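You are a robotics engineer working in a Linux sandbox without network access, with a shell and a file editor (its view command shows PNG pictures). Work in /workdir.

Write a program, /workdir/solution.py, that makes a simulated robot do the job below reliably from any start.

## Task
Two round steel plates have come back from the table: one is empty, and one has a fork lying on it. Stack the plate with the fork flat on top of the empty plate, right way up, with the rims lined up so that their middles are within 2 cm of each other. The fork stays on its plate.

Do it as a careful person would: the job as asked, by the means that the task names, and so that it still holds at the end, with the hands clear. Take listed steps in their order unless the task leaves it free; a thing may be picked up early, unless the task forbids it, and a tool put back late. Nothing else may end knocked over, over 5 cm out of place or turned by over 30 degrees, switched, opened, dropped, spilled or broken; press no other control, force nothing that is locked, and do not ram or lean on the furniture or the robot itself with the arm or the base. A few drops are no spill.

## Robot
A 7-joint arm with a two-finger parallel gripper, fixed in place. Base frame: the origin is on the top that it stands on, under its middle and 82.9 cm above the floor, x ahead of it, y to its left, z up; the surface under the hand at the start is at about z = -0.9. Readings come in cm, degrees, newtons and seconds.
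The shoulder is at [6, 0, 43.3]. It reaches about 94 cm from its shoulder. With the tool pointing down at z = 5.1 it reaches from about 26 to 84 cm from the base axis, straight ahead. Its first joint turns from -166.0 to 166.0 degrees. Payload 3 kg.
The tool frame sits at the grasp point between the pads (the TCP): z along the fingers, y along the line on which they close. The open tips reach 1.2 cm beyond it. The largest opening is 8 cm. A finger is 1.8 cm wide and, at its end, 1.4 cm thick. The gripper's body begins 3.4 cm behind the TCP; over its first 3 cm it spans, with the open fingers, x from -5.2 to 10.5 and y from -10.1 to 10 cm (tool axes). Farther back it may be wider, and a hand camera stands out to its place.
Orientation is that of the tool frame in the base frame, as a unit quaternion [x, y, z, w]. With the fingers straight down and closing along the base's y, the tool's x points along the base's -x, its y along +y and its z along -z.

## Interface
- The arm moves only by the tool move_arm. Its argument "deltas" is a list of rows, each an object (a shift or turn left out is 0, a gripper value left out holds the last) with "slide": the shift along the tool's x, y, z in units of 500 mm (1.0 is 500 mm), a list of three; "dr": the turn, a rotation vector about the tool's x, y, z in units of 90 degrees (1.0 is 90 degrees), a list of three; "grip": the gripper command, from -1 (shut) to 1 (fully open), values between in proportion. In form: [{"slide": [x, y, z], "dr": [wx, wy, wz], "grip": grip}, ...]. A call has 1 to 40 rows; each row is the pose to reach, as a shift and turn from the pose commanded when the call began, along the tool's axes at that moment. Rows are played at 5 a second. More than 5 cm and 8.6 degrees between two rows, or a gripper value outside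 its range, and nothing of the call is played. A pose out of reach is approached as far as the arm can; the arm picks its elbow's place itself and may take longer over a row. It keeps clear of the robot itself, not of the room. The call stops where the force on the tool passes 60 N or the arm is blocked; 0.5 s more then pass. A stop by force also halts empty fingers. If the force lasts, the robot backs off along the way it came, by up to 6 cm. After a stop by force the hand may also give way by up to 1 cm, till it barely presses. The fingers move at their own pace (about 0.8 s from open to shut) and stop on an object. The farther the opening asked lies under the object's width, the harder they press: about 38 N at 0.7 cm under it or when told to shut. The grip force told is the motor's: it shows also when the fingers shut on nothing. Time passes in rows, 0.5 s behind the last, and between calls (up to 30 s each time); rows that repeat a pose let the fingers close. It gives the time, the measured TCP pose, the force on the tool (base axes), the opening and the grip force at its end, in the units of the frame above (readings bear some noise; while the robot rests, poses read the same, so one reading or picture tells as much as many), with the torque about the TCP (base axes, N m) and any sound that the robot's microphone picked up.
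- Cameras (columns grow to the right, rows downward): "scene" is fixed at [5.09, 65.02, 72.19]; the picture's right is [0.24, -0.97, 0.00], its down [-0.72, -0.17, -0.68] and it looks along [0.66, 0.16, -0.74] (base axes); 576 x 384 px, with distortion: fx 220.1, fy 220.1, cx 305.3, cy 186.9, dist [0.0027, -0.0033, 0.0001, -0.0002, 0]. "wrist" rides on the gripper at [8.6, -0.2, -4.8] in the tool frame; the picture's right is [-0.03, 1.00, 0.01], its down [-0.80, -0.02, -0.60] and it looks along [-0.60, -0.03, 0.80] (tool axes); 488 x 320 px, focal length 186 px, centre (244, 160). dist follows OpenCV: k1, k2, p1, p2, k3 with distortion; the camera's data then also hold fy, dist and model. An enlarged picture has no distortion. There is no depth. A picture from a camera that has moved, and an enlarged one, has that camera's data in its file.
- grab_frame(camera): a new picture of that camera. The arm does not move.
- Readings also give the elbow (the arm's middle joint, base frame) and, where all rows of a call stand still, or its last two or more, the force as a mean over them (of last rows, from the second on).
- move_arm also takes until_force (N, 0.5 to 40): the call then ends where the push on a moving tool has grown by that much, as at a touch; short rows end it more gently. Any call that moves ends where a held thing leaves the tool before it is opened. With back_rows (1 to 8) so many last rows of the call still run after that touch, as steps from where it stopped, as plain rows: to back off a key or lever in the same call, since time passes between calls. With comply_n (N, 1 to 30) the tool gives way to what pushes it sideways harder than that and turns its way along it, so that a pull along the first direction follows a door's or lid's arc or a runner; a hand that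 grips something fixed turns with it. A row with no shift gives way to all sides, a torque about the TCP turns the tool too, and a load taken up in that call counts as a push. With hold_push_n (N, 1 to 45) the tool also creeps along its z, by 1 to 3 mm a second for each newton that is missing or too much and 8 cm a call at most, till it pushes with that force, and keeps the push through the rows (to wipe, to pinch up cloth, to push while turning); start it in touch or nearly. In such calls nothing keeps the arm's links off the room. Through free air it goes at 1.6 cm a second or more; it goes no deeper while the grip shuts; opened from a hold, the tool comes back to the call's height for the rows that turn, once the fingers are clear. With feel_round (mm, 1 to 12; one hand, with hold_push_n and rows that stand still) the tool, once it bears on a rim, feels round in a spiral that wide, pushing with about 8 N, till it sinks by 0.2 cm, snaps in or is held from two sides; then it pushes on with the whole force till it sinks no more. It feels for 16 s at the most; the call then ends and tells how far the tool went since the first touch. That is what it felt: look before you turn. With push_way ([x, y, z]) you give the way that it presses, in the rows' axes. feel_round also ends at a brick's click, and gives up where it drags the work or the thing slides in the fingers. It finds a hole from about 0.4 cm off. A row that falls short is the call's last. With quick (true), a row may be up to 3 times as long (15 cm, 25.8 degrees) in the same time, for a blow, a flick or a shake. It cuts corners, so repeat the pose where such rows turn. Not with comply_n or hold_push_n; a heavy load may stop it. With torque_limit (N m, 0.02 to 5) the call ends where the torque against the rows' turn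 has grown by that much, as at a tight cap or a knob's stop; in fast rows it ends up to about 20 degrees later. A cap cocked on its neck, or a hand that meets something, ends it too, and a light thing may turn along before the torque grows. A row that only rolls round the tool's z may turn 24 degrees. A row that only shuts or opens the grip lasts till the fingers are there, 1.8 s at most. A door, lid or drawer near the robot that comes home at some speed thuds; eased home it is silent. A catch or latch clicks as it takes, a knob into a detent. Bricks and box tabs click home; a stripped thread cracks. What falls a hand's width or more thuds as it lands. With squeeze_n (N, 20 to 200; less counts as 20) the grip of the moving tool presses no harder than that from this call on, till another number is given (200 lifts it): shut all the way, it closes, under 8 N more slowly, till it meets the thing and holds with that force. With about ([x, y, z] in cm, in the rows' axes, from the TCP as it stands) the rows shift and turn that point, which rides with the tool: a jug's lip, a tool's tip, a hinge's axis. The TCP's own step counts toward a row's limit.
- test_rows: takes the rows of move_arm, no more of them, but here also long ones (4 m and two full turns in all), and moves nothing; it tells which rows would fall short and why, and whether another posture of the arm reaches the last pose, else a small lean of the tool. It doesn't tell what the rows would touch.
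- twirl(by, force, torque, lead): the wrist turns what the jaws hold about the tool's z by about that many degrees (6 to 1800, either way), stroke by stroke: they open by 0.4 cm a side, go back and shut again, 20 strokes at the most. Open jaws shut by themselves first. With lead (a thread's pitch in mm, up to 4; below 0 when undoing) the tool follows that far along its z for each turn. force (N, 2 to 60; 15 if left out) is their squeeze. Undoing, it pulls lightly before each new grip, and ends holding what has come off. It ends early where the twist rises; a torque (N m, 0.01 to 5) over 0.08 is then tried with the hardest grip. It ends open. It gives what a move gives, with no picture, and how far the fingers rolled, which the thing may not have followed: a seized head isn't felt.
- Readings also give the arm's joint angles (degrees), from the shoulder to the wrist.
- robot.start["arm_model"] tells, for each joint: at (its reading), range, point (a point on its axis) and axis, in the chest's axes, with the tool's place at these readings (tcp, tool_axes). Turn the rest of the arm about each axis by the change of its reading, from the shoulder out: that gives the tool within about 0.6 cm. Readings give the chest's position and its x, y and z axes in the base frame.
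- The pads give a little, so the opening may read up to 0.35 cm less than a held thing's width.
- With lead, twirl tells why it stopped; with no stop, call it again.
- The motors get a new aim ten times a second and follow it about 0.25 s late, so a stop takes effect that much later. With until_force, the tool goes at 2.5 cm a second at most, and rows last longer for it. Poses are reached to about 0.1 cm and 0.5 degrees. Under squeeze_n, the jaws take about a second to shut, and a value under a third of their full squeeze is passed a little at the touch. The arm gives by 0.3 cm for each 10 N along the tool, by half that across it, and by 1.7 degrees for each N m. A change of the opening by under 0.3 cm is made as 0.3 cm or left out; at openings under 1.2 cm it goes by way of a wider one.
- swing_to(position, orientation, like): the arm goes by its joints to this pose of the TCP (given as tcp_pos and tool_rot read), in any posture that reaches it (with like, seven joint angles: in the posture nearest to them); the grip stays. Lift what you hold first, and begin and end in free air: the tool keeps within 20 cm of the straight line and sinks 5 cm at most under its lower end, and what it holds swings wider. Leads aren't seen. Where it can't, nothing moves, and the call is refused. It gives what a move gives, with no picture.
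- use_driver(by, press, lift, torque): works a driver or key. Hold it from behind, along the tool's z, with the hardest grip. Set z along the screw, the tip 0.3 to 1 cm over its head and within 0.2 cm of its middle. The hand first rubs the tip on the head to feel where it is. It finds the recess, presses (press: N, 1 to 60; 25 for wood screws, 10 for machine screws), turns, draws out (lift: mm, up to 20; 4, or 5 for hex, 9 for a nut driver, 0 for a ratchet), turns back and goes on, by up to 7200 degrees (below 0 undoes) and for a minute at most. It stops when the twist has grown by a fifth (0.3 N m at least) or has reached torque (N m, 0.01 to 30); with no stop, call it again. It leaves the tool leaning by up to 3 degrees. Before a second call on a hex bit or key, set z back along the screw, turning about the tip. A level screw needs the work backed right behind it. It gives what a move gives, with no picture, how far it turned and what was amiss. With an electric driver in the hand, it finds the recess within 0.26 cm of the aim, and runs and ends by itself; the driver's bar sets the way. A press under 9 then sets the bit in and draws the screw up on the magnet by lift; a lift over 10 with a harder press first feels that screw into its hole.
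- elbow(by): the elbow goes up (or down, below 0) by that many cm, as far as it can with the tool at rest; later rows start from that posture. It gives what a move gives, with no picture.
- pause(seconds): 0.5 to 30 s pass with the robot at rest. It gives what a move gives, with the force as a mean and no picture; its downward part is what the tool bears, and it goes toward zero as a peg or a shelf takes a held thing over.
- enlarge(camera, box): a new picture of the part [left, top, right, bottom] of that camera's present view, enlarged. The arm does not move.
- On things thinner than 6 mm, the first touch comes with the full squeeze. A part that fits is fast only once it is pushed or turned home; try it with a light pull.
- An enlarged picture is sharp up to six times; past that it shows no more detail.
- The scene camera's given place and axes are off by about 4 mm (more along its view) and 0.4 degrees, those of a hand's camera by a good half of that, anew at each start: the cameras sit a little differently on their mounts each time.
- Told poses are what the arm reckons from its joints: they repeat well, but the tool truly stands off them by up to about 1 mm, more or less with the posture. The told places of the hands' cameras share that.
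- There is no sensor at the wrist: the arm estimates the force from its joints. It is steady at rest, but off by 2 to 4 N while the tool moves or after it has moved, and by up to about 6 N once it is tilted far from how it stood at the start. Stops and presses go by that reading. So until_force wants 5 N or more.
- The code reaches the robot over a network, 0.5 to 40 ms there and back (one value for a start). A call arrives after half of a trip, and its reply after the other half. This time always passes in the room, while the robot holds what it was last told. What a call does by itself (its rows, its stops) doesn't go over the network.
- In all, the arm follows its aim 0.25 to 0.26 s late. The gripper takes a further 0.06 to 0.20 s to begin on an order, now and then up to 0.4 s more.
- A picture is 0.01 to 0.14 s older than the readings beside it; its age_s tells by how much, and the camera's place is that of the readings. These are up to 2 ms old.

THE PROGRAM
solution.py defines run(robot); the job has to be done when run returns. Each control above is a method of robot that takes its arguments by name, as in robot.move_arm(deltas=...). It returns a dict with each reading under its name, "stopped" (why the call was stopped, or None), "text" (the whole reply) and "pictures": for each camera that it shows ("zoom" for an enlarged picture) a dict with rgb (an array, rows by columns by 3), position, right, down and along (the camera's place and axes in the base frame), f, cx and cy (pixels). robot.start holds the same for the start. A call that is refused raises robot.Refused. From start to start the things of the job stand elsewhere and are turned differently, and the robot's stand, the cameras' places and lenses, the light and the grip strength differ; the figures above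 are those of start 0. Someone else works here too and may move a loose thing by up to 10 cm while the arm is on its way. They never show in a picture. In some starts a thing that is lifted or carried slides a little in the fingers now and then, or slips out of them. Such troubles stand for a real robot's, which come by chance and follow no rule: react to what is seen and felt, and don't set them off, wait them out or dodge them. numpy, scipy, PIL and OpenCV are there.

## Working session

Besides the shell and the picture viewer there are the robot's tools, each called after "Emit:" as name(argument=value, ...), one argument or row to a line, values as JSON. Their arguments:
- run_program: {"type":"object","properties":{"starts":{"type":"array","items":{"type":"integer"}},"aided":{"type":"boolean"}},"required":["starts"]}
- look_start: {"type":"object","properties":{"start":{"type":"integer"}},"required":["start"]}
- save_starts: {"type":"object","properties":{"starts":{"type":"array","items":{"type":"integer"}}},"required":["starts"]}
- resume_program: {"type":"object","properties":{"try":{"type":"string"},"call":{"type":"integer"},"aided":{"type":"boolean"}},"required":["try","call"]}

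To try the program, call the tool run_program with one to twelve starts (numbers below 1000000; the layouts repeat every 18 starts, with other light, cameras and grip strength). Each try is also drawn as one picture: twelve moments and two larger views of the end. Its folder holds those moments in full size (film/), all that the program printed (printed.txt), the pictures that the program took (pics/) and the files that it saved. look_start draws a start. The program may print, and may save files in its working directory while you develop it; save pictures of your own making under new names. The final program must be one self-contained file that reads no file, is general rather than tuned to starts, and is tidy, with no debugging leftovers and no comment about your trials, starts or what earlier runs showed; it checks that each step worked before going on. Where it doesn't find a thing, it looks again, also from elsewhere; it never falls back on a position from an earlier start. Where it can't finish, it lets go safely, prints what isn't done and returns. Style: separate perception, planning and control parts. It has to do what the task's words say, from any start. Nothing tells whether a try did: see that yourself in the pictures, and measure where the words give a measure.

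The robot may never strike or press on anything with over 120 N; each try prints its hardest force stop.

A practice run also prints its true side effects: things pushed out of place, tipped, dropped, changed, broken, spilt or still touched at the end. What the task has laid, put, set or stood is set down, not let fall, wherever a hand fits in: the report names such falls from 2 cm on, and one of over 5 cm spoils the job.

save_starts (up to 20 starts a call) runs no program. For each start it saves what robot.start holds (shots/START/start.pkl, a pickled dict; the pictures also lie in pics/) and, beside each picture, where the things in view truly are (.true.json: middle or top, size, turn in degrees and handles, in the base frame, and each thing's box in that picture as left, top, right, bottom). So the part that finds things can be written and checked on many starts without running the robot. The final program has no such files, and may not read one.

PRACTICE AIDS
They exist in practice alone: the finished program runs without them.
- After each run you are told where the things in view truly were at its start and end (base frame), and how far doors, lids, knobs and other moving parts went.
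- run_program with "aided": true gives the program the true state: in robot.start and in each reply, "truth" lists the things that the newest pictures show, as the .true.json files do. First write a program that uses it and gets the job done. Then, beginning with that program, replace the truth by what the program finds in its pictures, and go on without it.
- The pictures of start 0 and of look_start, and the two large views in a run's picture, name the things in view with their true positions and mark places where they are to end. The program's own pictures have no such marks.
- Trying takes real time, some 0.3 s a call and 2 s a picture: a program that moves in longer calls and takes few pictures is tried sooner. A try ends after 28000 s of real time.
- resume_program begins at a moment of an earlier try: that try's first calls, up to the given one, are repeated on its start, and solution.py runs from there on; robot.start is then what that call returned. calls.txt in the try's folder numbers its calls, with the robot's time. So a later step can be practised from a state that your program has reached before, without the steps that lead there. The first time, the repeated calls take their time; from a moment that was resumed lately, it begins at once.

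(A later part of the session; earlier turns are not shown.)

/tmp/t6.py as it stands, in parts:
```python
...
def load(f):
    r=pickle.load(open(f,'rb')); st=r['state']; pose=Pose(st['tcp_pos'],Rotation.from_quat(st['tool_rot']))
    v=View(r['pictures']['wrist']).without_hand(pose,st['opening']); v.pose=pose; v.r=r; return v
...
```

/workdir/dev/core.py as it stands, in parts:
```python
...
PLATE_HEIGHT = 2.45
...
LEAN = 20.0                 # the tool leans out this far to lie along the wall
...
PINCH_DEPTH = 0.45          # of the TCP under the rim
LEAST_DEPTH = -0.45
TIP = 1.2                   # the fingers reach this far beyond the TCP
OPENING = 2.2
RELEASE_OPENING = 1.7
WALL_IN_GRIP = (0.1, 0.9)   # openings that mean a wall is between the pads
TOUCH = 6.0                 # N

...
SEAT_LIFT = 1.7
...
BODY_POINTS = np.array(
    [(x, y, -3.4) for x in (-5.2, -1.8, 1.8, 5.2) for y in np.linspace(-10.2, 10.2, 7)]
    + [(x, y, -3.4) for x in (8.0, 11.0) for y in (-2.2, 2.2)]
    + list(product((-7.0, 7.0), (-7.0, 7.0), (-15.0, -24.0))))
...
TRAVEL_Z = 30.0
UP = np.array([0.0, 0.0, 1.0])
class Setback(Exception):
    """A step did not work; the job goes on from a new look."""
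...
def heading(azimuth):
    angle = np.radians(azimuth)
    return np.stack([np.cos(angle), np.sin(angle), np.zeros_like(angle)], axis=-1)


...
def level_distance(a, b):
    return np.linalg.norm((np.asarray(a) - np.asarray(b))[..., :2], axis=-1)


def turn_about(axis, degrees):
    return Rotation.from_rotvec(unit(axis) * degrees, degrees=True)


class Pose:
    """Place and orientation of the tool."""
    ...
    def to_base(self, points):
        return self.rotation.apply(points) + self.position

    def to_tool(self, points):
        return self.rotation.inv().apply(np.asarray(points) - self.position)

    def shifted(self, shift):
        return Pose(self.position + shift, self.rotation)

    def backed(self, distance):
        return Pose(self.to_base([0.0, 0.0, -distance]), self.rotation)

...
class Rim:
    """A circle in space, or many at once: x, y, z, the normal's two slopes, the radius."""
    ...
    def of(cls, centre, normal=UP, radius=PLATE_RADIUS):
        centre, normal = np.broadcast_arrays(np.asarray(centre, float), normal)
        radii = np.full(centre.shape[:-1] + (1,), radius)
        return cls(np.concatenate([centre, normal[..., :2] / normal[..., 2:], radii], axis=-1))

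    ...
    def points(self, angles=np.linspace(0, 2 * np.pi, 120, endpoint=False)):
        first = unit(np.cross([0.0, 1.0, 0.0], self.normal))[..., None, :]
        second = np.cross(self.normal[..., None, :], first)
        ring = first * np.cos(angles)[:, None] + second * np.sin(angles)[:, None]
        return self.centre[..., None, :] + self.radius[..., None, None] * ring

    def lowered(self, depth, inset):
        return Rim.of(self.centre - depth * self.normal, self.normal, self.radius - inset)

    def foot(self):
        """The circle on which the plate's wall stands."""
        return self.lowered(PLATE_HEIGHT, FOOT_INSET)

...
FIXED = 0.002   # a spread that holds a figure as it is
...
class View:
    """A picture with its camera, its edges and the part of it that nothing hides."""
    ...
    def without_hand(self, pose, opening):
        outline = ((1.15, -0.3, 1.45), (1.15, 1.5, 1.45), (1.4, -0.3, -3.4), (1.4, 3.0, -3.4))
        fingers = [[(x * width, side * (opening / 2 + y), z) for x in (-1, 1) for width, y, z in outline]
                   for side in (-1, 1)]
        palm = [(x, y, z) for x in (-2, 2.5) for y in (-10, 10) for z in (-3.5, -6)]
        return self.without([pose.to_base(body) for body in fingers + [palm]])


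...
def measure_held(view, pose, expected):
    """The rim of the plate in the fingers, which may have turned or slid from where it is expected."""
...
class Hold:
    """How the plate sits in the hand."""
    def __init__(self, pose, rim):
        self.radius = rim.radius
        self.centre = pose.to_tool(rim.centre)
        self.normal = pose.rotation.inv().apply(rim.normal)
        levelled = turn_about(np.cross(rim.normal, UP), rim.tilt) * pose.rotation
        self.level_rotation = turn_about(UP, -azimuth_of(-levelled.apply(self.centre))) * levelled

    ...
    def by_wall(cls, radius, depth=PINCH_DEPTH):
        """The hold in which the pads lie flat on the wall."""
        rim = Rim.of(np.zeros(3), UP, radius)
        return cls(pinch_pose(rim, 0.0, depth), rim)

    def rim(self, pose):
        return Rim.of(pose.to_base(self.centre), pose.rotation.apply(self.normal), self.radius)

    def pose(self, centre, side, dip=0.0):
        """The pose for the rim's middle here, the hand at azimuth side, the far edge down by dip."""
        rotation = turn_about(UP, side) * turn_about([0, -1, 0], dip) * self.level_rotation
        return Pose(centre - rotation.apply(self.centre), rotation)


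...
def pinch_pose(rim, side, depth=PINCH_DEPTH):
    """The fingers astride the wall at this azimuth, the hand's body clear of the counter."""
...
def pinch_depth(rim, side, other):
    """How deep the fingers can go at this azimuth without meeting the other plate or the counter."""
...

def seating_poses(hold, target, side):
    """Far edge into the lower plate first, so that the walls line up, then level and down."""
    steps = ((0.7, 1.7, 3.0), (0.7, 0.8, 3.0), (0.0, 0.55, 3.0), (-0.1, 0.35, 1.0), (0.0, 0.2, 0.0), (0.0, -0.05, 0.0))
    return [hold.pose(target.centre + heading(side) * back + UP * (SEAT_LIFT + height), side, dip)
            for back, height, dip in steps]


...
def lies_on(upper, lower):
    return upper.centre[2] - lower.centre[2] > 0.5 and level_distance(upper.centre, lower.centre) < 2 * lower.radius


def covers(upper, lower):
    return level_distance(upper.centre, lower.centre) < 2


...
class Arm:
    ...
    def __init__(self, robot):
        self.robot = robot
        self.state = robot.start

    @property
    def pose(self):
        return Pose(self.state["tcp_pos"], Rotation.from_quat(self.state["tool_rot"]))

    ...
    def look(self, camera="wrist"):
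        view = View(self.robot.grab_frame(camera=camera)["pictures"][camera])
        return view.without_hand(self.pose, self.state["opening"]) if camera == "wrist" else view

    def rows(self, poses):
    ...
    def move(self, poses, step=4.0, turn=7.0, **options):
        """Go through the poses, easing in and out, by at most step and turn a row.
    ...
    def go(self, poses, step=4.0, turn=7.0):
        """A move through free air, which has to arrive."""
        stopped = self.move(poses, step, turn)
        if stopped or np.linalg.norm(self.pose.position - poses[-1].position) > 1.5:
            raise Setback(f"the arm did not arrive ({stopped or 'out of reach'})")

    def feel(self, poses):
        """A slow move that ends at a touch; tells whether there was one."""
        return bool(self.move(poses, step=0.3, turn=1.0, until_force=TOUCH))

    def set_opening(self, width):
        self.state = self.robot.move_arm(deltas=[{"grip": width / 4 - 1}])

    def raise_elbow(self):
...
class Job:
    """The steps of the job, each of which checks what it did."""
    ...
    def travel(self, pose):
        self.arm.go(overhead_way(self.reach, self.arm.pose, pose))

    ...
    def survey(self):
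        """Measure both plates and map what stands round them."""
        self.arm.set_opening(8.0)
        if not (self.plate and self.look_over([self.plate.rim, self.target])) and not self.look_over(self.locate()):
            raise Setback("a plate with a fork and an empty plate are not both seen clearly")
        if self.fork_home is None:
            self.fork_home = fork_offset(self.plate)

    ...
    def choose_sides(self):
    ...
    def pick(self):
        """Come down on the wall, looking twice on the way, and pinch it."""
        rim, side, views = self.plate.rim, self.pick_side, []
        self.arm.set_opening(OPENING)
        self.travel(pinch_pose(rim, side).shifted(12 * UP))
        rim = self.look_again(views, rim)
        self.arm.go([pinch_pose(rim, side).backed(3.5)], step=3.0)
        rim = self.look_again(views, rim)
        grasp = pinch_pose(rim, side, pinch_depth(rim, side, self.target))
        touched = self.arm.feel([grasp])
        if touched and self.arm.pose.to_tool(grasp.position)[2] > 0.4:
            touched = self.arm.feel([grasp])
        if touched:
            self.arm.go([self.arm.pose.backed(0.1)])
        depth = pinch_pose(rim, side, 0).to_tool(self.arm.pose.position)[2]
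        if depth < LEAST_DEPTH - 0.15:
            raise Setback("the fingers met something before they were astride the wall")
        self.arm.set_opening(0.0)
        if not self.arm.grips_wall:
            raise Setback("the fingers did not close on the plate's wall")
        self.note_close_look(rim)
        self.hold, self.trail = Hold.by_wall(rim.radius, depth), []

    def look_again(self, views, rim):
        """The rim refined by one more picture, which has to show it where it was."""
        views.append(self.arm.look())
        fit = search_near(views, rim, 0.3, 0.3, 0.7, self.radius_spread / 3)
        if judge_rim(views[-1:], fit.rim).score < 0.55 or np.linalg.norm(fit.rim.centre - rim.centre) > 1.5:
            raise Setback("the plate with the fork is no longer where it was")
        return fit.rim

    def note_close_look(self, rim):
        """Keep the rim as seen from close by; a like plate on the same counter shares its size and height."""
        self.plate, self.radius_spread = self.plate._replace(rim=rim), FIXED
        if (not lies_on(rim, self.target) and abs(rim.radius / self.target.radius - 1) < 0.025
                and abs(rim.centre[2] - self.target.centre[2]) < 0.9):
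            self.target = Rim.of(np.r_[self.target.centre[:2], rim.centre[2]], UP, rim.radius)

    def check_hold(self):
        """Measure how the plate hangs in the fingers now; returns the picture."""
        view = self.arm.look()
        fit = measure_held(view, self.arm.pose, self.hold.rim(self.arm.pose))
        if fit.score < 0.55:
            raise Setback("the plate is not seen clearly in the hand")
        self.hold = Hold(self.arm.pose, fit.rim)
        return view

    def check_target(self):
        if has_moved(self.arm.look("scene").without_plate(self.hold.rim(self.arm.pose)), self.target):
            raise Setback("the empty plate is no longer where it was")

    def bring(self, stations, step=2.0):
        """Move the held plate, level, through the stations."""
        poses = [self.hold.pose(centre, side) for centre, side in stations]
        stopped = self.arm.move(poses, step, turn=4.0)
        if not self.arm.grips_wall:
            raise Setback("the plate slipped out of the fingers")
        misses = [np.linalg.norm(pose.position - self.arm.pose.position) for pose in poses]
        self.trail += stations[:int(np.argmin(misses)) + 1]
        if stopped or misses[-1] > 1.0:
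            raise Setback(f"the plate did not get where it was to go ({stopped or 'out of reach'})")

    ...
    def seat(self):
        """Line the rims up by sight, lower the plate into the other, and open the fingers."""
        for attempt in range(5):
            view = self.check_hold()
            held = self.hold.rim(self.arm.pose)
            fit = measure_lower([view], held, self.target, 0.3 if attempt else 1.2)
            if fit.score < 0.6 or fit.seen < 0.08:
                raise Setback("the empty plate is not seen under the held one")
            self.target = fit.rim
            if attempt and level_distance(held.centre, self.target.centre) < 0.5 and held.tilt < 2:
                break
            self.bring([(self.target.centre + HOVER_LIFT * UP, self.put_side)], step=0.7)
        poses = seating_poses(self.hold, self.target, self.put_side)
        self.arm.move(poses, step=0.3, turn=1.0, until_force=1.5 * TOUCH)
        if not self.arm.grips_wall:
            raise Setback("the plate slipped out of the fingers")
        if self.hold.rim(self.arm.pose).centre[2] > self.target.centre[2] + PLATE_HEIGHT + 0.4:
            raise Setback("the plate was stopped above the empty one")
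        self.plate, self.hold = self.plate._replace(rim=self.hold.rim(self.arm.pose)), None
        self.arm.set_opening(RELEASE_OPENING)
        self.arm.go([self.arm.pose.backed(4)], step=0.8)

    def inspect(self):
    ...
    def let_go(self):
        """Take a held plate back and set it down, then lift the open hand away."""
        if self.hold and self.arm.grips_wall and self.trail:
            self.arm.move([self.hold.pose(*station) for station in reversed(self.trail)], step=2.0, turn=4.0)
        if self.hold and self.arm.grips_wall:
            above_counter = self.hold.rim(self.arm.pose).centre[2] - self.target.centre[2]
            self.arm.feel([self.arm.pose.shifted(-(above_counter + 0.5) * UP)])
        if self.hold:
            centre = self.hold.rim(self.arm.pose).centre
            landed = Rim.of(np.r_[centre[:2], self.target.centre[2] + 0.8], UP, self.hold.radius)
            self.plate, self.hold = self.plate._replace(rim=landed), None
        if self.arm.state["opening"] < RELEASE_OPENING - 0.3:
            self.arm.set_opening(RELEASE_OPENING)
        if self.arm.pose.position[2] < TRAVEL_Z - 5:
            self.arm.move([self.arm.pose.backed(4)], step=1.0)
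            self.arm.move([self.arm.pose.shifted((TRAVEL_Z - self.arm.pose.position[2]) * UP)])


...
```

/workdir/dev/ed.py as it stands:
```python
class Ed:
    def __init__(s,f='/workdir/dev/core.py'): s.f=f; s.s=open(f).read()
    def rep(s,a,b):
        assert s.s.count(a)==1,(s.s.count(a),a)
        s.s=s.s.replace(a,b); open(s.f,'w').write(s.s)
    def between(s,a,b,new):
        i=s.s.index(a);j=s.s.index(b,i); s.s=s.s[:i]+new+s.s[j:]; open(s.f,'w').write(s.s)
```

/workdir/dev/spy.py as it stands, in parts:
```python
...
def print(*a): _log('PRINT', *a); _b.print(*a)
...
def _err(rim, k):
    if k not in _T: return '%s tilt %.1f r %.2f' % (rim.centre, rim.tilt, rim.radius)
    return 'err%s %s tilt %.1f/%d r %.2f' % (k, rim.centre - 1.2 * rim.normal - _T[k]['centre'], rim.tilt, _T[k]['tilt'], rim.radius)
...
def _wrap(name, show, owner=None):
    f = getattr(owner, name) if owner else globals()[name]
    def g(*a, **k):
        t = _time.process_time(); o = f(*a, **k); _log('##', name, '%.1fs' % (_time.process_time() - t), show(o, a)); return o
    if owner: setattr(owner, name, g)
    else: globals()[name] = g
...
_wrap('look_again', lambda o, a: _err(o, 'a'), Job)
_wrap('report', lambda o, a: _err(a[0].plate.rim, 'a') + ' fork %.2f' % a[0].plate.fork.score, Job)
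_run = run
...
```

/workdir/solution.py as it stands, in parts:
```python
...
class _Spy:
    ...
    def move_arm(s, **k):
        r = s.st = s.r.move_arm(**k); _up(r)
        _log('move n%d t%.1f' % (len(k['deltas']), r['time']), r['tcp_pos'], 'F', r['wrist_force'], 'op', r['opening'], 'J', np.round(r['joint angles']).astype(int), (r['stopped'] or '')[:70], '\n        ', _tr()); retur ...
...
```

```bash
cd /workdir && cat > dev/t11.py <<'EOF'
import sys,pickle,re; sys.path.insert(0,'dev')
from core import *
np.set_printoptions(precision=2,suppress=True)
d='runs/'+sys.argv[1]
D=pickle.load(open(d+'/data.pkl','rb')); L=open(d+'/log.txt').read()
r=float(re.findall(r'measure_held.*? r ([\d.]+)',L)[0]); hold=None
for i,p in enumerate(D['P']):
    if 'look_again' in p['who']: hold=Hold.by_wall(r)
    if 'check_hold' not in p['who']: continue
    s=p['state']; pose=Pose(s['tcp_pos'],Rotation.from_quat(s['tool_rot']))
    v=View(p['pic']).without_hand(pose,s['opening']); f=measure_held(v,pose,hold.rim(pose)); hold=Hold(pose,f.rim)
    pts=pose.to_tool(f.rim.points(np.linspace(0,2*np.pi,3000))); q=pts[np.argmin(abs(pts[:,0])+ (np.linalg.norm(pts,axis=1)>4)*99)]
    n=hold.normal
    print(i,'t%.0f'%s['time'],'op',s['opening'],'g',s['grasp_force'],'lean %.0f'%np.degrees(np.arccos(-pose.rotation.apply([0,0,1])[2])),'pitch %.1f roll %.1f'%(np.degrees(np.arctan2(-n[1],-n[2]))-20,np.degrees(np.arcsin(n[0]))),'rim',q[1:],'cx %.1f'%hold.centre[0],'T',np.linalg.norm(s['torque']).round(2),'body z %.1f'%pose.to_base(BODY_POINTS)[:,2].min())
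EOF
python3 dev/t11.py 013_start118; python3 dev/t11.py 012_start108
```

```text
10 t37 op 0.28 g 28.6 lean 20 pitch 3.1 roll 0.3 rim [ 0.39 -0.57] cx 0.3 T 0.3 body z 4.0
11 t39 op 0.28 g 28.1 lean 23 pitch 3.4 roll 0.3 rim [ 0.36 -0.58] cx 0.3 T 0.35 body z 3.3
13 t43 op 0.47 g 27.7 lean 24 pitch 14.1 roll -0.2 rim [ 0.24 -0.37] cx 0.3 T 0.47 body z 5.5
14 t45 op 0.59 g 28.2 lean 34 pitch 25.0 roll -0.3 rim [ 0.12 -0.38] cx 0.2 T 0.36 body z 3.8
15 t47 op 0.74 g 27.7 lean 45 pitch 36.1 roll -0.4 rim [-0.02 -0.37] cx 0.3 T 0.52 body z 1.9
16 t48 op 0.74 g 27.7 lean 56 pitch 38.3 roll 0.1 rim [-0.05 -0.32] cx -0.1 T 0.5 body z 0.0
25 t99 op 0.28 g 28.2 lean 20 pitch 2.9 roll -0.1 rim [ 0.35 -0.59] cx -0.2 T 0.47 body z 3.8
26 t100 op 0.28 g 28.1 lean 23 pitch 3.1 roll -0.1 rim [ 0.36 -0.61] cx -0.2 T 0.24 body z 3.4
28 t104 op 0.28 g 27.9 lean 23 pitch 3.3 roll -0.3 rim [ 0.34 -0.62] cx -0.2 T 0.39 body z 5.7
29 t109 op 0.4 g 27.9 lean 24 pitch 11.0 roll -0.2 rim [ 0.29 -0.5 ] cx -0.2 T 0.23 body z 5.5
30 t110 op 0.47 g 28.2 lean 31 pitch 17.1 roll -0.3 rim [ 0.21 -0.5 ] cx -0.2 T 0.35 body z 3.7
31 t112 op 0.56 g 28.3 lean 37 pitch 23.3 roll -0.1 rim [ 0.15 -0.54] cx -0.3 T 0.62 body z 2.4
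32 t114 op 0.65 g 27.7 lean 43 pitch 29.2 roll -0.4 rim [ 0.07 -0.45] cx -0.2 T 0.38 body z 1.5
33 t116 op 0.71 g 28.1 lean 49 pitch 34.8 roll -0.5 rim [-0.  -0.4] cx -0.2 T 0.53 body z 0.4
48 t174 op 0.28 g 28.3 lean 20 pitch 3.4 roll -0.7 rim [ 0.29 -0.52] cx -1.1 T 0.4 body z 6.3
60 t223 op 0.34 g 27.8 lean 19 pitch 8.0 roll 1.2 rim [ 0.32 -0.4 ] cx -0.3 T 0.44 body z 6.3
61 t225 op 0.47 g 27.8 lean 29 pitch 19.2 roll 2.2 rim [ 0.21 -0.65] cx -0.4 T 0.38 body z 4.8
62 t227 op 0.56 g 28.0 lean 39 pitch 29.2 roll 1.8 rim [ 0.11 -0.73] cx -0.6 T 0.12 body z 2.7
63 t229 op 0.65 g 27.6 lean 49 pitch 39.4 roll 1.0 rim [ 0.02 -0.63] cx -0.5 T 0.32 body z 1.0
75 t279 op 0.31 g 27.7 lean 20 pitch 4.6 roll 0.4 rim [ 0.31 -0.47] cx -1.0 T 0.41 body z 6.4
76 t281 op 0.37 g 27.7 lean 25 pitch 7.7 roll 0.3 rim [ 0.27 -0.53] cx -1.1 T 0.35 body z 5.6
77 t282 op 0.4 g 27.8 lean 28 pitch 10.1 roll 0.2 rim [ 0.21 -0.5 ] cx -1.1 T 0.33 body z 4.8
79 t284 op 0.47 g 28.0 lean 30 pitch 12.6 roll 0.2 rim [ 0.15 -0.46] cx -1.0 T 0.5 body z 4.5
80 t286 op 0.47 g 27.5 lean 32 pitch 14.2 roll 0.2 rim [ 0.15 -0.45] cx -1.1 T 0.62 body z 3.4
81 t288 op 0.5 g 27.8 lean 35 pitch 16.0 roll 0.2 rim [ 0.15 -0.44] cx -1.1 T 0.45 body z 3.0
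10 t36 op 0.36 g 21.7 lean 20 pitch 4.7 roll 0.5 rim [ 0.41 -0.5 ] cx 0.3 T 0.27 body z 2.9
11 t38 op 0.47 g 21.6 lean 25 pitch 9.8 roll 0.4 rim [ 0.31 -0.61] cx 0.3 T 0.44 body z 2.2
12 t39 op 0.54 g 21.8 lean 30 pitch 13.1 roll 0.3 rim [ 0.27 -0.62] cx 0.3 T 0.45 body z 1.1
13 t41 op 0.54 g 22.2 lean 34 pitch 14.0 roll 0.2 rim [ 0.25 -0.66] cx 0.3 T 0.35 body z 0.5
15 t45 op 0.58 g 22.4 lean 34 pitch 15.4 roll 0.7 rim [ 0.29 -0.55] cx -0.0 T 0.44 body z 2.7
16 t49 op 0.61 g 22.2 lean 35 pitch 15.9 roll 0.3 rim [ 0.24 -0.61] cx 0.3 T 0.59 body z 2.6
17 t51 op 0.61 g 21.3 lean 36 pitch 16.1 roll 0.3 rim [ 0.24 -0.61] cx 0.3 T 0.37 body z 1.6
```

```bash
cd /workdir && cat > dev/x1.py <<'EOF'

np.set_printoptions(precision=2, suppress=True)
def _pitch(job):
    try: job.check_hold()
    except Setback: return 'unseen'
    pose=job.arm.pose; n=job.hold.normal
    pts=pose.to_tool(job.hold.rim(pose).points(np.linspace(0,2*np.pi,3000))); q=pts[np.argmin(abs(pts[:,0])+ (np.linalg.norm(pts,axis=1)>4)*99)]
    return 'p%.1f op%.2f z%.2f'%(np.degrees(np.arctan2(-n[1],-n[2]))-20,job.arm.state['opening'],q[2])
def run(robot):
    job=Job(robot); arm=job.arm
    job.survey(); job.choose_sides()
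    rim, side, views = job.plate.rim, job.pick_side, []
    arm.set_opening(OPENING)
    job.travel(pinch_pose(rim, side).shifted(12 * UP))
    rim = job.look_again(views, rim)
    arm.go([pinch_pose(rim, side).backed(3.5)], step=3.0)
    rim = job.look_again(views, rim); job.radius_spread=FIXED
    z0=rim.centre[2]
    # thickness by depth
    arm.go([pinch_pose(rim,side,0.3)],step=1.0); arm.set_opening(0); arm.set_opening(1.3)
    out=[]
    for d in (-1.3,-1.1,-0.9,-0.7,-0.5,-0.2,0.1,0.45):
        arm.go([pinch_pose(rim,side,d)],step=1.0); arm.set_opening(0); out.append((d,arm.state['opening'])); arm.set_opening(1.3)
    print(out)
    # deepest by touch
    for op,dy in ((2.2,0),(1.3,0),(1.3,-0.3),(0.8,0)):
        arm.go([pinch_pose(rim,side,0)],step=1.0); arm.set_opening(op)
        p=pinch_pose(rim,side,0); sh=p.rotation.apply([0,dy,0])
        arm.go([p.shifted(sh)])
        t=arm.feel([pinch_pose(rim,side,1.5).shifted(sh)])
        print('touch',op,dy,t,p.to_tool(arm.pose.position),arm.state['wrist_force'],arm.state['torque'])
    arm.go([pinch_pose(rim,side,0)],step=1.0); arm.set_opening(1.3)
    for d in (0.7,0.45,0.25,0.05,-0.15):
        arm.go([pinch_pose(rim,side).backed(3.5)],step=1.0)
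        rim=job.look_again([],rim); rim=Rim.of(np.r_[rim.centre[:2],z0],UP,rim.radius)
        g=pinch_pose(rim,side,d)
        t=arm.feel([g]); g=arm.pose
        arm.state=robot.move_arm(deltas=[{'grip':-1}],squeeze_n=20)
        job.hold=Hold.by_wall(rim.radius,d)
        o=[d,t,arm.state['grasp_force'],_pitch(job)]
        for h in (1.5,3.0):
            arm.go([g.shifted(h*UP)],step=0.7); o.append(_pitch(job))
        p=arm.pose
        arm.go([Pose(p.position,turn_about(heading(side+90),8)*p.rotation)],turn=4); o.append(_pitch(job))
        arm.go([p,g.shifted(0.1*UP)],step=0.7,turn=4); arm.set_opening(1.3)
        print(o)
EOF
cat dev/core.py dev/x1.py > solution.py
```

```text
(no output)
```

Emit:
run_program(
  starts=[118,123],
  aided=true,
)

```text
start 118: the program ran to its end; ended at 166 s after 133 calls; force stops 0; side effects: none; picture: runs/014_start118/film.png
truly, at the start (base frame, cm): steel plate middle [33.1, 35.0, 1.1], turned -132.0 degrees; steel plate middle [75.2, 49.9, 1.1], turned -44.0 degrees; rice tin lid middle [55.4, -2.9, 9.4], turned -175.0 degrees; rice tin middle [55.4, -2.9, 4.9], turned -175.0 degrees; lump of jaggery middle [44.0, -8.9, 1.6], turned -173.0 degrees; lump of jaggery middle [40.7, -6.9, 1.6], turned -162.0 degrees; red gas valve middle [54.9, -29.0, 19.7], turned to 0.0 degrees (shut 90.0, open 0.0); jaggery bowl middle [41.4, -9.5, 1.7], turned 172.0 degrees; lump of jaggery middle [42.1, -12.1, 1.5], turned -175.0 degrees; lump of jaggery middle [38.8, -10.1, 1.8], turned -175.0 degrees; tea pan middle [49.9, 11.8, 4.8], turned -132.0 degrees; steel tumbler middle [28.3, -1.1, 4.5], turned -132.0 degrees; rice cooker plug middle [78.7, -12.0, 20.9], turned -132.0 degrees; steel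 tumbler middle [32.4, 10.6, 4.5], turned -113.0 degrees; rice cooker lid middle [76.5, 8.1, 17.6], turned -132.0 degrees; small tea tin lid middle [68.0, -15.2, 4.9], turned -146.0 degrees
truly, at the end (base frame, cm): steel plate middle [32.7, 35.8, 1.1], turned -128.0 degrees; steel plate middle [75.2, 49.9, 1.1], turned -44.0 degrees; fork middle [32.6, 35.7, 1.4], turned -129.0 degrees; tea strainer middle [43.0, 22.0, 2.3], turned -132.0 degrees; steel tumbler middle [32.4, 10.6, 4.5], turned -113.0 degrees; small steel bowl middle [58.0, 33.0, 1.9], turned -130.0 degrees; top left drawer unit drawer middle [55.5, 41.6, -13.0], slid to 0.0 (shut 0.0, open 47.5); tea pan middle [49.9, 11.8, 4.8], turned -132.0 degrees; steel tumbler middle [28.3, -1.1, 4.5], turned -132.0 degrees
truly, parts that move: red gas valve turns from 90 (shut) to 0 (open) degrees: 0 at the start, 0 to 0 on the way, 0 at the end; rice cooker heat dial turns from 210 (shut) to 0 (open) degrees: 210 at the start, 210 to 210 on the way, 210 at the end; blender speed dial turns from 0 (shut) to 120 (open) degrees: 0 at the start, 0 to 0 on the way, 0 at the end; top left drawer unit drawer slides from 0 (shut) to 475 (open) mm: 0 at the start, 0 to 0 on the way, 0 at the end; second left drawer unit drawer slides from 0 (shut) to 475 (open) mm: 0 at the start, 0 to 0 on the way, 0 at the end
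[(-1.3, 0.0), (-1.1, 0.0), (-0.9, 0.0), (-0.7, 0.0), (-0.5, 0.25), (-0.2, 0.25), (0.1, 0.28), (0.45, 0.28)]
touch 2.2 0 True [ 0.02 -0.02  1.02] [1.0, 0.1, 1.0] [0.04, 0.19, -0.24]
touch 1.3 0 True [ 0.04 -0.07  1.19] [0.4, -0.3, 0.4] [0.0, -0.01, -0.03]
touch 1.3 -0.3 True [ 0.04 -0.38  1.32] [-0.1, 0.7, 1.2] [-0.19, 0.02, -0.15]
touch 0.8 0 True [0.04 0.04 1.25] [1.1, -0.7, 1.8] [0.1, 0.12, -0.14]
[0.7, False, 28.4, 'p0.3 op0.28 z-0.77', 'p3.7 op0.34 z-0.80', 'p8.4 op0.43 z-0.78', 'p16.3 op0.62 z-0.75']
[0.45, False, 17.0, 'p0.2 op0.28 z-0.49', 'p3.3 op0.31 z-0.51', 'p8.4 op0.40 z-0.50', 'p16.4 op0.53 z-0.49']
[0.25, False, 16.7, 'p0.2 op0.28 z-0.35', 'p3.5 op0.31 z-0.41', 'p8.0 op0.37 z-0.41', 'p16.3 op0.50 z-0.38']
[0.05, False, 17.8, 'p0.1 op0.28 z-0.16', 'p4.3 op0.31 z-0.20', 'p7.8 op0.34 z-0.17', 'p15.7 op0.43 z-0.15']
[-0.15, False, 17.0, 'p-0.0 op0.28 z0.03', 'p3.6 op0.28 z-0.01', 'p7.6 op0.31 z-0.01', 'p15.8 op0.37 z0.00']

start 123: the program ran to its end; ended at 159 s after 133 calls; force stops 0; side effects: none; picture: runs/014_start123/film.png
truly, at the start (base frame, cm): steel plate middle [28.4, 29.7, 1.0], turned -128.0 degrees; steel plate middle [65.8, 42.9, 1.0], turned -27.0 degrees; fork middle [28.4, 29.7, 1.3], turned -128.0 degrees
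truly, at the end (base frame, cm): steel plate middle [26.8, 31.3, 1.0], turned -127.0 degrees; steel plate middle [65.8, 42.9, 1.0], turned -27.0 degrees; fork middle [26.5, 31.5, 1.3], turned -123.0 degrees; tea strainer middle [39.2, 17.4, 2.3], turned -128.0 degrees; small steel bowl middle [48.7, 32.4, 1.8], turned -142.0 degrees; steel tumbler middle [32.4, 3.0, 4.4], turned -123.0 degrees; tea pan middle [50.8, 11.2, 4.7], turned -134.0 degrees; second left drawer unit drawer middle [50.4, 37.8, -27.3], slid to 0.0 (shut 0.0, open 47.5)
truly, parts that move: blender speed dial turns from 0 (shut) to 120 (open) degrees: 0 at the start, 0 to 0 on the way, 0 at the end; rice cooker heat dial turns from 210 (shut) to 0 (open) degrees: 210 at the start, 210 to 210 on the way, 210 at the end; blender drive turns from 0 (shut) to 180 (open) degrees: -0 at the start, -0 to -0 on the way, -0 at the end; second left drawer unit drawer slides from 0 (shut) to 475 (open) mm: 0 at the start, 0 to 0 on the way, 0 at the end; top left drawer unit drawer slides from 0 (shut) to 475 (open) mm: 0 at the start, 0 to 0 on the way, 0 at the end
[(-1.3, 0.27), (-1.1, 0.27), (-0.9, 0.28), (-0.7, 0.28), (-0.5, 0.28), (-0.2, 0.28), (0.1, 0.29), (0.45, 0.29)]
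touch 2.2 0 True [-0.04  0.1   0.3 ] [1.7, -0.2, 0.0] [0.1, 0.2, -0.01]
touch 1.3 0 True [0.06 0.1  0.3 ] [0.3, -1.4, 2.1] [0.27, 0.15, 0.15]
touch 1.3 -0.3 True [-0.03 -0.31  0.29] [2.4, -1.9, -0.1] [0.25, 0.2, 0.14]
touch 0.8 0 True [-0.02  0.08  0.29] [2.1, -1.3, 0.1] [0.2, 0.22, 0.13]
[0.7, True, 22.1, 'p-0.5 op0.52 z-0.63', 'p-0.2 op0.53 z-0.70', 'p-0.3 op0.53 z-0.66', 'p-0.3 op0.53 z-0.74']
[0.45, False, 21.9, 'p-0.6 op0.52 z-0.59', 'p-0.3 op0.53 z-0.67', 'p-0.2 op0.53 z-0.69', 'p-0.2 op0.53 z-0.73']
[0.25, False, 22.0, 'p-0.4 op0.29 z-0.36', 'p0.4 op0.29 z-0.51', 'p0.4 op0.29 z-0.53', 'p0.6 op0.29 z-0.55']
[0.05, False, 22.3, 'p-0.2 op0.28 z-0.14', 'p1.0 op0.29 z-0.25', 'p1.1 op0.29 z-0.27', 'p1.3 op0.29 z-0.26']
[-0.15, False, 21.6, 'p-0.0 op0.28 z0.04', 'p1.8 op0.29 z-0.07', 'p2.1 op0.31 z-0.08', 'p2.5 op0.31 z-0.09']
```

```bash
cd /workdir/dev && cp core.py core_v13.py && cat > e21.py <<'EOF'
from ed import *
e=Ed()
e.rep('''LEAST_DEPTH = -0.45
''','''LEAST_DEPTH = -0.45
BOTTOM_DEPTH = 0.74         # here the outer finger, nearly shut, meets the counter
''')
e.rep('''RELEASE_OPENING = 1.7
''','''NARROW_OPENING = 1.25
RELEASE_OPENING = 1.7
''')
e.rep('''TOUCH = 6.0 ''','''MOST_SAG = 22.0             # a plate that has turned farther in the fingers needs a new grip
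TOUCH = 6.0 ''')
e.rep('''        levelled = turn_about(''','''        self.sag = np.degrees(np.arccos(-self.normal[2])) - LEAN
        levelled = turn_about(''')
e.rep('''def seating_poses(hold, target, side):''','''def clear_of_counter(pose, target):
    """The pose, turned upright about the TCP as far as it takes to keep the hand's body off the counter."""
    for turn in range(30):
        upright = Pose(pose.position, pose.rotation * turn_about([-1, 0, 0], turn))
        if upright.to_base(BODY_POINTS)[:, 2].min() > target.foot().centre[2] + 0.6:
            break
    return upright


def resting_pose(pose, held, target):
    """The pose straight below this one at which the held plate's near edge is borne."""
    apart = level_distance(held.centre, target.centre)
    lift = np.interp(apart, [0.5, 1.5, target.radius - 1, target.radius + 1], [SEAT_LIFT, PLATE_HEIGHT, PLATE_HEIGHT, 0])
    return clear_of_counter(pose.shifted((target.centre[2] + lift - PINCH_DEPTH - pose.position[2]) * UP), target)


def seating_poses(hold, target, side):''')
e.rep('''    return [hold.pose(target.centre + heading(side) * back + UP * (SEAT_LIFT + height), side, dip)
            for back, height, dip in steps]
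''','''    poses = [hold.pose(target.centre + heading(side) * back + UP * (SEAT_LIFT + height), side, dip)
             for back, height, dip in steps]
    return [clear_of_counter(pose, target) for pose in poses]
''')
e.rep('''        self.state = robot.start

    @property''','''        self.state = robot.start
        self.camera_error = 0.0     # how far along the fingers the hand camera sits from its told place

    @property''')
e.rep('''        return view.without_hand(self.pose, self.state["opening"]) if camera == "wrist" else view
''','''        if camera != "wrist":
            return view
        view.position = view.position + self.pose.rotation.apply([0, 0, self.camera_error])
        return view.without_hand(self.pose, self.state["opening"])
''')
e.rep('''    def set_opening(self, width):
        self.state = self.robot.move_arm(deltas=[{"grip": width / 4 - 1}])
''','''    def probe(self, pose):
        """Feel toward the pose until it is reached or two touches agree, since the force reading drifts."""
        touches = []
        while len(touches) < 4 and self.feel([pose]):
            touches.append(self.pose.position)
            if len(touches) > 1 and np.linalg.norm(touches[-1] - touches[-2]) < 0.1:
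                return True
        return False

    def set_opening(self, width):
        self.state = self.robot.move_arm(deltas=[{"grip": width / 4 - 1}])

    def release(self):
        """Open in two steps, so that the leaning outer finger does not come to bear on what is under it."""
        self.set_opening(self.state["opening"] + 0.5)
        self.move([self.pose.backed(0.3)])
        self.set_opening(RELEASE_OPENING)
''')
e.between('''        grasp = pinch_pose(rim, side, pinch_depth(rim, side, self.target))
''','''    def look_again(''','''        on_rim, room = pinch_pose(rim, side, 0), pinch_depth(rim, side, self.target)
        stands_free = room == PINCH_DEPTH and not lies_on(rim, self.target) and not covers(rim, self.target)
        touched = self.arm.probe(pinch_pose(rim, side, 0 if stands_free else room))
        if on_rim.to_tool(self.arm.pose.position)[2] < LEAST_DEPTH - 0.15:
            raise Setback("the fingers met something before they were astride the wall")
        if stands_free:
            self.arm.set_opening(NARROW_OPENING)
            touched = self.arm.probe(pinch_pose(rim, side, BOTTOM_DEPTH + 1))
        deeper = on_rim.to_tool(self.arm.pose.position)[2] - BOTTOM_DEPTH
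        if touched:
            self.arm.go([self.arm.pose.backed(0.1)])
        self.arm.set_opening(0.0)
        if not self.arm.grips_wall:
            raise Setback("the fingers did not close on the plate's wall")
        self.note_close_look(rim)
        if stands_free and touched:
            self.note_touch(deeper)
        depth = pinch_pose(self.plate.rim, side, 0).to_tool(self.arm.pose.position)[2]
        self.hold, self.trail = Hold.by_wall(rim.radius, depth), []

''')
e.rep('''"""Come down on the wall, looking twice on the way, and pinch it."""''','''"""Come down on the wall, looking twice on the way, and pinch it as deep as there is room."""''')
e.rep('''    def check_hold(self):''','''    def note_touch(self, deeper):
        """The counter was felt this much deeper than it looked: correct the camera and what it measured."""
        self.arm.camera_error += deeper
        shift = self.arm.pose.rotation.apply([0, 0, deeper])
        self.plate = self.plate._replace(rim=self.plate.rim.shifted(shift))
        self.target = self.target.shifted(shift * UP)

    def check_hold(self):''')
e.rep('''    def lowered(self, depth, inset):''','''    def shifted(self, shift):
        return Rim.of(self.centre + shift, self.normal, self.radius)

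    def lowered(self, depth, inset):''')
e.rep('''        self.hold = Hold(self.arm.pose, fit.rim)
''','''        self.hold = Hold(self.arm.pose, fit.rim)
        if self.hold.sag > MOST_SAG:
            self.trail = []
            raise Setback("the plate sags in the fingers")
''')
e.rep('''    def bring(self, stations, step=2.0):
        """Move the held plate, level, through the stations."""
        poses = [self.hold.pose(centre, side) for centre, side in stations]
''','''    def carrying_poses(self, stations):
        return [clear_of_counter(self.hold.pose(centre, side), self.target) for centre, side in stations]

    def bring(self, stations, step=2.0):
        """Move the held plate, level, through the stations."""
        poses = self.carrying_poses(stations)
''')
e.rep('''        self.arm.set_opening(RELEASE_OPENING)
        self.arm.go([self.arm.pose.backed(4)], step=0.8)
''','''        self.arm.release()
        self.arm.go([self.arm.pose.backed(4)], step=0.8)
''')
e.rep('''            self.arm.move([self.hold.pose(*station) for station in reversed(self.trail)], step=2.0, turn=4.0)
        if self.hold and self.arm.grips_wall:
            above_counter = self.hold.rim(self.arm.pose).centre[2] - self.target.centre[2]
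            self.arm.feel([self.arm.pose.shifted(-(above_counter + 0.5) * UP)])
''','''            self.arm.move(self.carrying_poses(reversed(self.trail)), step=2.0, turn=4.0)
        if self.hold and self.arm.grips_wall:
            self.arm.probe(resting_pose(self.arm.pose, self.hold.rim(self.arm.pose), self.target))
''')
e.rep('''            self.arm.set_opening(RELEASE_OPENING)
        if self.arm.pose.position[2] < TRAVEL_Z - 5:''','''            self.arm.release()
        if self.arm.pose.position[2] < TRAVEL_Z - 5:''')
s=Ed('/workdir/dev/spy.py')
s.rep("_wrap('report'","_wrap('note_touch', lambda o, a: 'deeper %.2f grip %.0f ' % (a[1], a[0].arm.state['grasp_force']) + _err(a[0].plate.rim, 'a'), Job)\n_wrap('check_hold', lambda o, a: 'sag %.1f' % a[0].hold.sag, Job)\n_wrap('report'")
EOF
python3 e21.py && python3 -c "import core" && cd .. && cat dev/core.py dev/spy.py > solution.py
```

```text
(no output)
```

Emit:
run_program(
  starts=[118,123,108,110],
  aided=true,
)

```text
start 118: the program ran to its end; ended at 64 s after 48 calls; force stops 0; side effects: none; picture: runs/015_start118/film.png
truly, at the start (base frame, cm): steel plate middle [33.1, 35.0, 1.1], turned -132.0 degrees; steel plate middle [75.2, 49.9, 1.1], turned -44.0 degrees; rice tin lid middle [55.4, -2.9, 9.4], turned -175.0 degrees; rice tin middle [55.4, -2.9, 4.9], turned -175.0 degrees; lump of jaggery middle [44.0, -8.9, 1.6], turned -173.0 degrees; lump of jaggery middle [40.7, -6.9, 1.6], turned -162.0 degrees; red gas valve middle [54.9, -29.0, 19.7], turned to 0.0 degrees (shut 90.0, open 0.0); jaggery bowl middle [41.4, -9.5, 1.7], turned 172.0 degrees; lump of jaggery middle [42.1, -12.1, 1.5], turned -175.0 degrees; lump of jaggery middle [38.8, -10.1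, 1.8], turned -175.0 degrees; tea pan middle [49.9, 11.8, 4.8], turned -132.0 degrees; steel tumbler middle [28.3, -1.1, 4.5], turned -132.0 degrees; rice cooker plug middle [78.7, -12.0, 20.9], turned -132.0 degrees; steel tumbler middle [32.4, 10.6, 4.5], turned -113.0 degrees; rice cooker lid middle [76.5, 8.1, 17.6], turned -132.0 degrees; small tea tin lid middle [68.0, -15.2, 4.9], turned -146.0 degrees
truly, at the end (base frame, cm): steel plate middle [75.2, 49.9, 2.8], turned -128.0 degrees; steel plate middle [75.3, 49.9, 1.1], turned -44.0 degrees; fork middle [75.3, 50.0, 3.1], turned -128.0 degrees; small steel bowl middle [58.0, 33.0, 1.9], turned -130.0 degrees; blender speed dial middle [88.1, 35.3, 8.4], turned to 0.0 degrees (shut 0.0, open 120.0); kitchen spray bottle middle [97.6, 51.9, 11.1], turned -171.0 degrees; sponge middle [67.9, 82.9, 1.5]; top left drawer unit drawer middle [55.5, 41.6, -13.0], slid to 0.0 (shut 0.0, open 47.5); blender jug middle [93.3, 27.3, 25.2], turned -132.0 degrees; dish cloth middle [90.0, 70.3, 0.0], its own corners [[89.3, 86.9, 0.0], [73.8, 70.4, 0.1], [90.4, 54.6, 0.0], [105.9, 71.1, 0.0]], 100% lying open; rice cooker heat dial middle [68.3, 15.4, 5.1], turned to 210.0 degrees (shut 210.0, open 0.0); tea pan middle [49.9, 11.8, 4.8], turned -132.0 degrees; blender middle [95.0, 29.1, 7.4], turned -132.0 degrees; tea strainer middle [43.0, 22.0, 2.3], turned -132.0 degrees
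truly, parts that move: red gas valve turns from 90 (shut) to 0 (open) degrees: 0 at the start, 0 to 0 on the way, 0 at the end; rice cooker heat dial turns from 210 (shut) to 0 (open) degrees: 210 at the start, 210 to 210 on the way, 210 at the end; blender speed dial turns from 0 (shut) to 120 (open) degrees: 0 at the start, 0 to 0 on the way, 0 at the end; top left drawer unit drawer slides from 0 (shut) to 475 (open) mm: 0 at the start, 0 to 0 on the way, 0 at the end; second left drawer unit drawer slides from 0 (shut) to 475 (open) mm: 0 at the start, 0 to 0 on the way, 0 at the end; top sink unit drawer slides from 0 (shut) to 475 (open) mm: 0 at the start, 0 to 0 on the way, 0 at the end
The plates are stacked: middles 0.0 cm apart, tilt 0.8 degrees.
TRUE [-0.1  0.   1.7] tilt 1 fork [0.1 0.1 0.3]

start 123: the program ran to its end; ended at 66 s after 48 calls; force stops 0; side effects: none; picture: runs/015_start123/film.png
truly, at the start (base frame, cm): steel plate middle [28.4, 29.7, 1.0], turned -128.0 degrees; steel plate middle [65.8, 42.9, 1.0], turned -27.0 degrees; fork middle [28.4, 29.7, 1.3], turned -128.0 degrees
truly, at the end (base frame, cm): steel plate middle [65.9, 42.9, 2.7], turned -130.0 degrees; steel plate middle [66.0, 42.9, 1.0], turned -27.0 degrees; fork middle [65.7, 42.8, 2.9], turned -131.0 degrees; sponge middle [59.0, 77.2, 1.4]; blender speed dial middle [83.3, 33.6, 8.3], turned to 0.0 degrees (shut 0.0, open 120.0); dish cloth middle [82.9, 68.7, -0.1], its own corners [[81.1, 85.2, -0.1], [66.7, 67.7, 0.0], [84.3, 53.0, -0.1], [98.7, 70.5, -0.1]], 100% lying open; blender jug middle [89.0, 25.9, 25.0], turned -128.0 degrees; tea pan middle [50.8, 11.2, 4.7], turned -134.0 degrees; rice cooker heat dial middle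 [64.9, 12.5, 5.0], turned to 210.0 degrees (shut 210.0, open 0.0)
truly, parts that move: blender speed dial turns from 0 (shut) to 120 (open) degrees: 0 at the start, 0 to 0 on the way, 0 at the end; rice cooker heat dial turns from 210 (shut) to 0 (open) degrees: 210 at the start, 210 to 210 on the way, 210 at the end; blender drive turns from 0 (shut) to 180 (open) degrees: -0 at the start, -0 to -0 on the way, -0 at the end; top left drawer unit drawer slides from 0 (shut) to 475 (open) mm: 0 at the start, 0 to 0 on the way, 0 at the end; second left drawer unit drawer slides from 0 (shut) to 475 (open) mm: 0 at the start, 0 to 0 on the way, 0 at the end; top sink unit drawer slides from 0 (shut) to 475 (open) mm: 0 at the start, 0 to 0 on the way, 0 at the end
The plates are stacked: middles 0.1 cm apart, tilt 1.8 degrees.
TRUE [-0.1  0.   1.7] tilt 2 fork [-0.2 -0.1  0.2]

start 108: the program ran to its end; ended at 63 s after 48 calls; force stops 0; side effects: none; picture: runs/015_start108/film.png
truly, at the start (base frame, cm): steel plate middle [33.2, 36.9, 0.3], turned -131.0 degrees; steel plate middle [72.2, 51.2, 0.3], turned -63.0 degrees; tea strainer middle [43.4, 24.2, 1.5], turned -131.0 degrees; tea pan middle [53.7, 14.7, 4.0], turned -134.0 degrees; steel tumbler middle [31.3, 14.3, 3.7], turned -121.0 degrees; rice tin lid middle [58.3, -2.6, 8.6], turned -80.0 degrees; rice cooker heat dial middle [68.8, 18.1, 4.3], turned to 210.0 degrees (shut 210.0, open 0.0); steel tumbler middle [30.5, -0.4, 3.7], turned -119.0 degrees; rice tin middle [58.3, -2.6, 4.1], turned -80.0 degrees; small steel bowl middle [55.5, 36.0, 1.1], turned -117.0 degrees; lump of jaggery middle [41.4, -4.9, 0.8], turned -139.0 degrees; rice cooker lid middle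 [77.2, 10.9, 16.8], turned -131.0 degrees; lump of jaggery middle [45.2, -5.5, 0.7], turned -150.0 degrees; fork middle [33.2, 36.9, 0.6], turned -131.0 degrees; jaggery bowl middle [43.1, -7.1, 0.9], turned -165.0 degrees; lump of jaggery middle [40.9, -8.6, 1.0], turned -152.0 degrees
truly, at the end (base frame, cm): steel plate middle [72.0, 51.2, 2.0], turned -132.0 degrees; steel plate middle [72.1, 51.2, 0.3], turned -63.0 degrees; fork middle [72.1, 51.2, 2.2], turned -132.0 degrees; small steel bowl middle [55.5, 36.0, 1.1], turned -117.0 degrees; sponge middle [71.0, 80.1, 0.7]; blender speed dial middle [88.2, 38.3, 7.6], turned to 0.0 degrees (shut 0.0, open 120.0); top left drawer unit drawer middle [55.5, 44.0, -13.8], slid to 0.0 (shut 0.0, open 47.5); kitchen spray bottle trigger middle [100.1, 58.3, 17.1], turned to -0.0 degrees (shut 0.0, open 20.0); rice cooker heat dial middle [68.8, 18.1, 4.3], turned to 210.0 degrees (shut 210.0, open 0.0); tea pan middle [53.7, 14.7, 4.0], turned -134.0 degrees; blender jug middle [93.6, 30.4, 24.4], turned -131.0 degrees; dish cloth middle [89.4, 73.4, -0.8], its own corners [[88.4, 90.0, -0.8], [73.2, 73.1, -0.7], [90.1, 57.7, -0.8], [105.3, 74.5, -0.8]], 100% lying open; tea strainer middle [43.4, 24.2, 1.5], turned -131.0 degrees; kitchen spray bottle middle [100.0, 55.2, 10.3], turned -91.0 degrees; blender lid middle [95.2, 32.3, 35.3], turned -131.0 degrees
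truly, parts that move: rice cooker heat dial turns from 210 (shut) to 0 (open) degrees: 210 at the start, 210 to 210 on the way, 210 at the end; blender speed dial turns from 0 (shut) to 120 (open) degrees: 0 at the start, 0 to 0 on the way, 0 at the end; top left drawer unit drawer slides from 0 (shut) to 475 (open) mm: 0 at the start, 0 to 0 on the way, 0 at the end; second left drawer unit drawer slides from 0 (shut) to 475 (open) mm: 0 at the start, 0 to 0 on the way, 0 at the end; kitchen spray bottle trigger turns from 0 (shut) to 20 (open) degrees: -0 at the start, -0 to -0 on the way, -0 at the end; top sink unit drawer slides from 0 (shut) to 475 (open) mm: 0 at the start, 0 to 0 on the way, 0 at the end
The plates are stacked: middles 0.0 cm apart, tilt 1.5 degrees.
TRUE [-0.1  0.   1.7] tilt 1 fork [0.1 0.  0.2]

start 110: the program ran to its end; ended at 65 s after 48 calls; force stops 0; side effects: none; picture: runs/015_start110/film.png
truly, at the start (base frame, cm): steel plate middle [34.0, 30.8, 0.6], turned -138.0 degrees; steel plate middle [72.2, 44.0, 0.6], turned 28.0 degrees; fork middle [34.0, 30.8, 0.8], turned -138.0 degrees; tea strainer middle [45.2, 18.6, 1.7], turned -135.0 degrees; small steel bowl middle [56.3, 32.1, 1.3], turned 170.0 degrees; steel tumbler middle [31.4, 3.9, 3.9], turned -125.0 degrees
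truly, at the end (base frame, cm): steel plate middle [72.3, 44.1, 2.2], turned -136.0 degrees; steel plate middle [72.4, 44.1, 0.6], turned 28.0 degrees; fork middle [72.3, 44.1, 2.5], turned -136.0 degrees; sponge middle [70.9, 66.4, 0.9]; small steel bowl middle [56.3, 32.1, 1.3], turned 170.0 degrees; top left drawer unit drawer middle [57.1, 35.0, -13.6], slid to 0.0 (shut 0.0, open 47.5); blender speed dial middle [88.8, 25.2, 7.8], turned to 0.0 degrees (shut 0.0, open 120.0); dish cloth middle [94.4, 59.8, -0.6], its own corners [[95.6, 76.4, -0.6], [78.3, 61.6, -0.5], [93.1, 44.1, -0.6], [110.4, 58.9, -0.5]], 100% lying open
truly, parts that move: blender speed dial turns from 0 (shut) to 120 (open) degrees: 0 at the start, 0 to 0 on the way, 0 at the end; rice cooker heat dial turns from 210 (shut) to 0 (open) degrees: 210 at the start, 210 to 210 on the way, 210 at the end; top left drawer unit drawer slides from 0 (shut) to 475 (open) mm: 0 at the start, 0 to 0 on the way, 0 at the end; second left drawer unit drawer slides from 0 (shut) to 475 (open) mm: 0 at the start, 0 to 0 on the way, 0 at the end
The plates are stacked: middles 0.0 cm apart, tilt 0.7 degrees.
TRUE [-0.1  0.   1.6] tilt 0 fork [0.  0.  0.3]
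```

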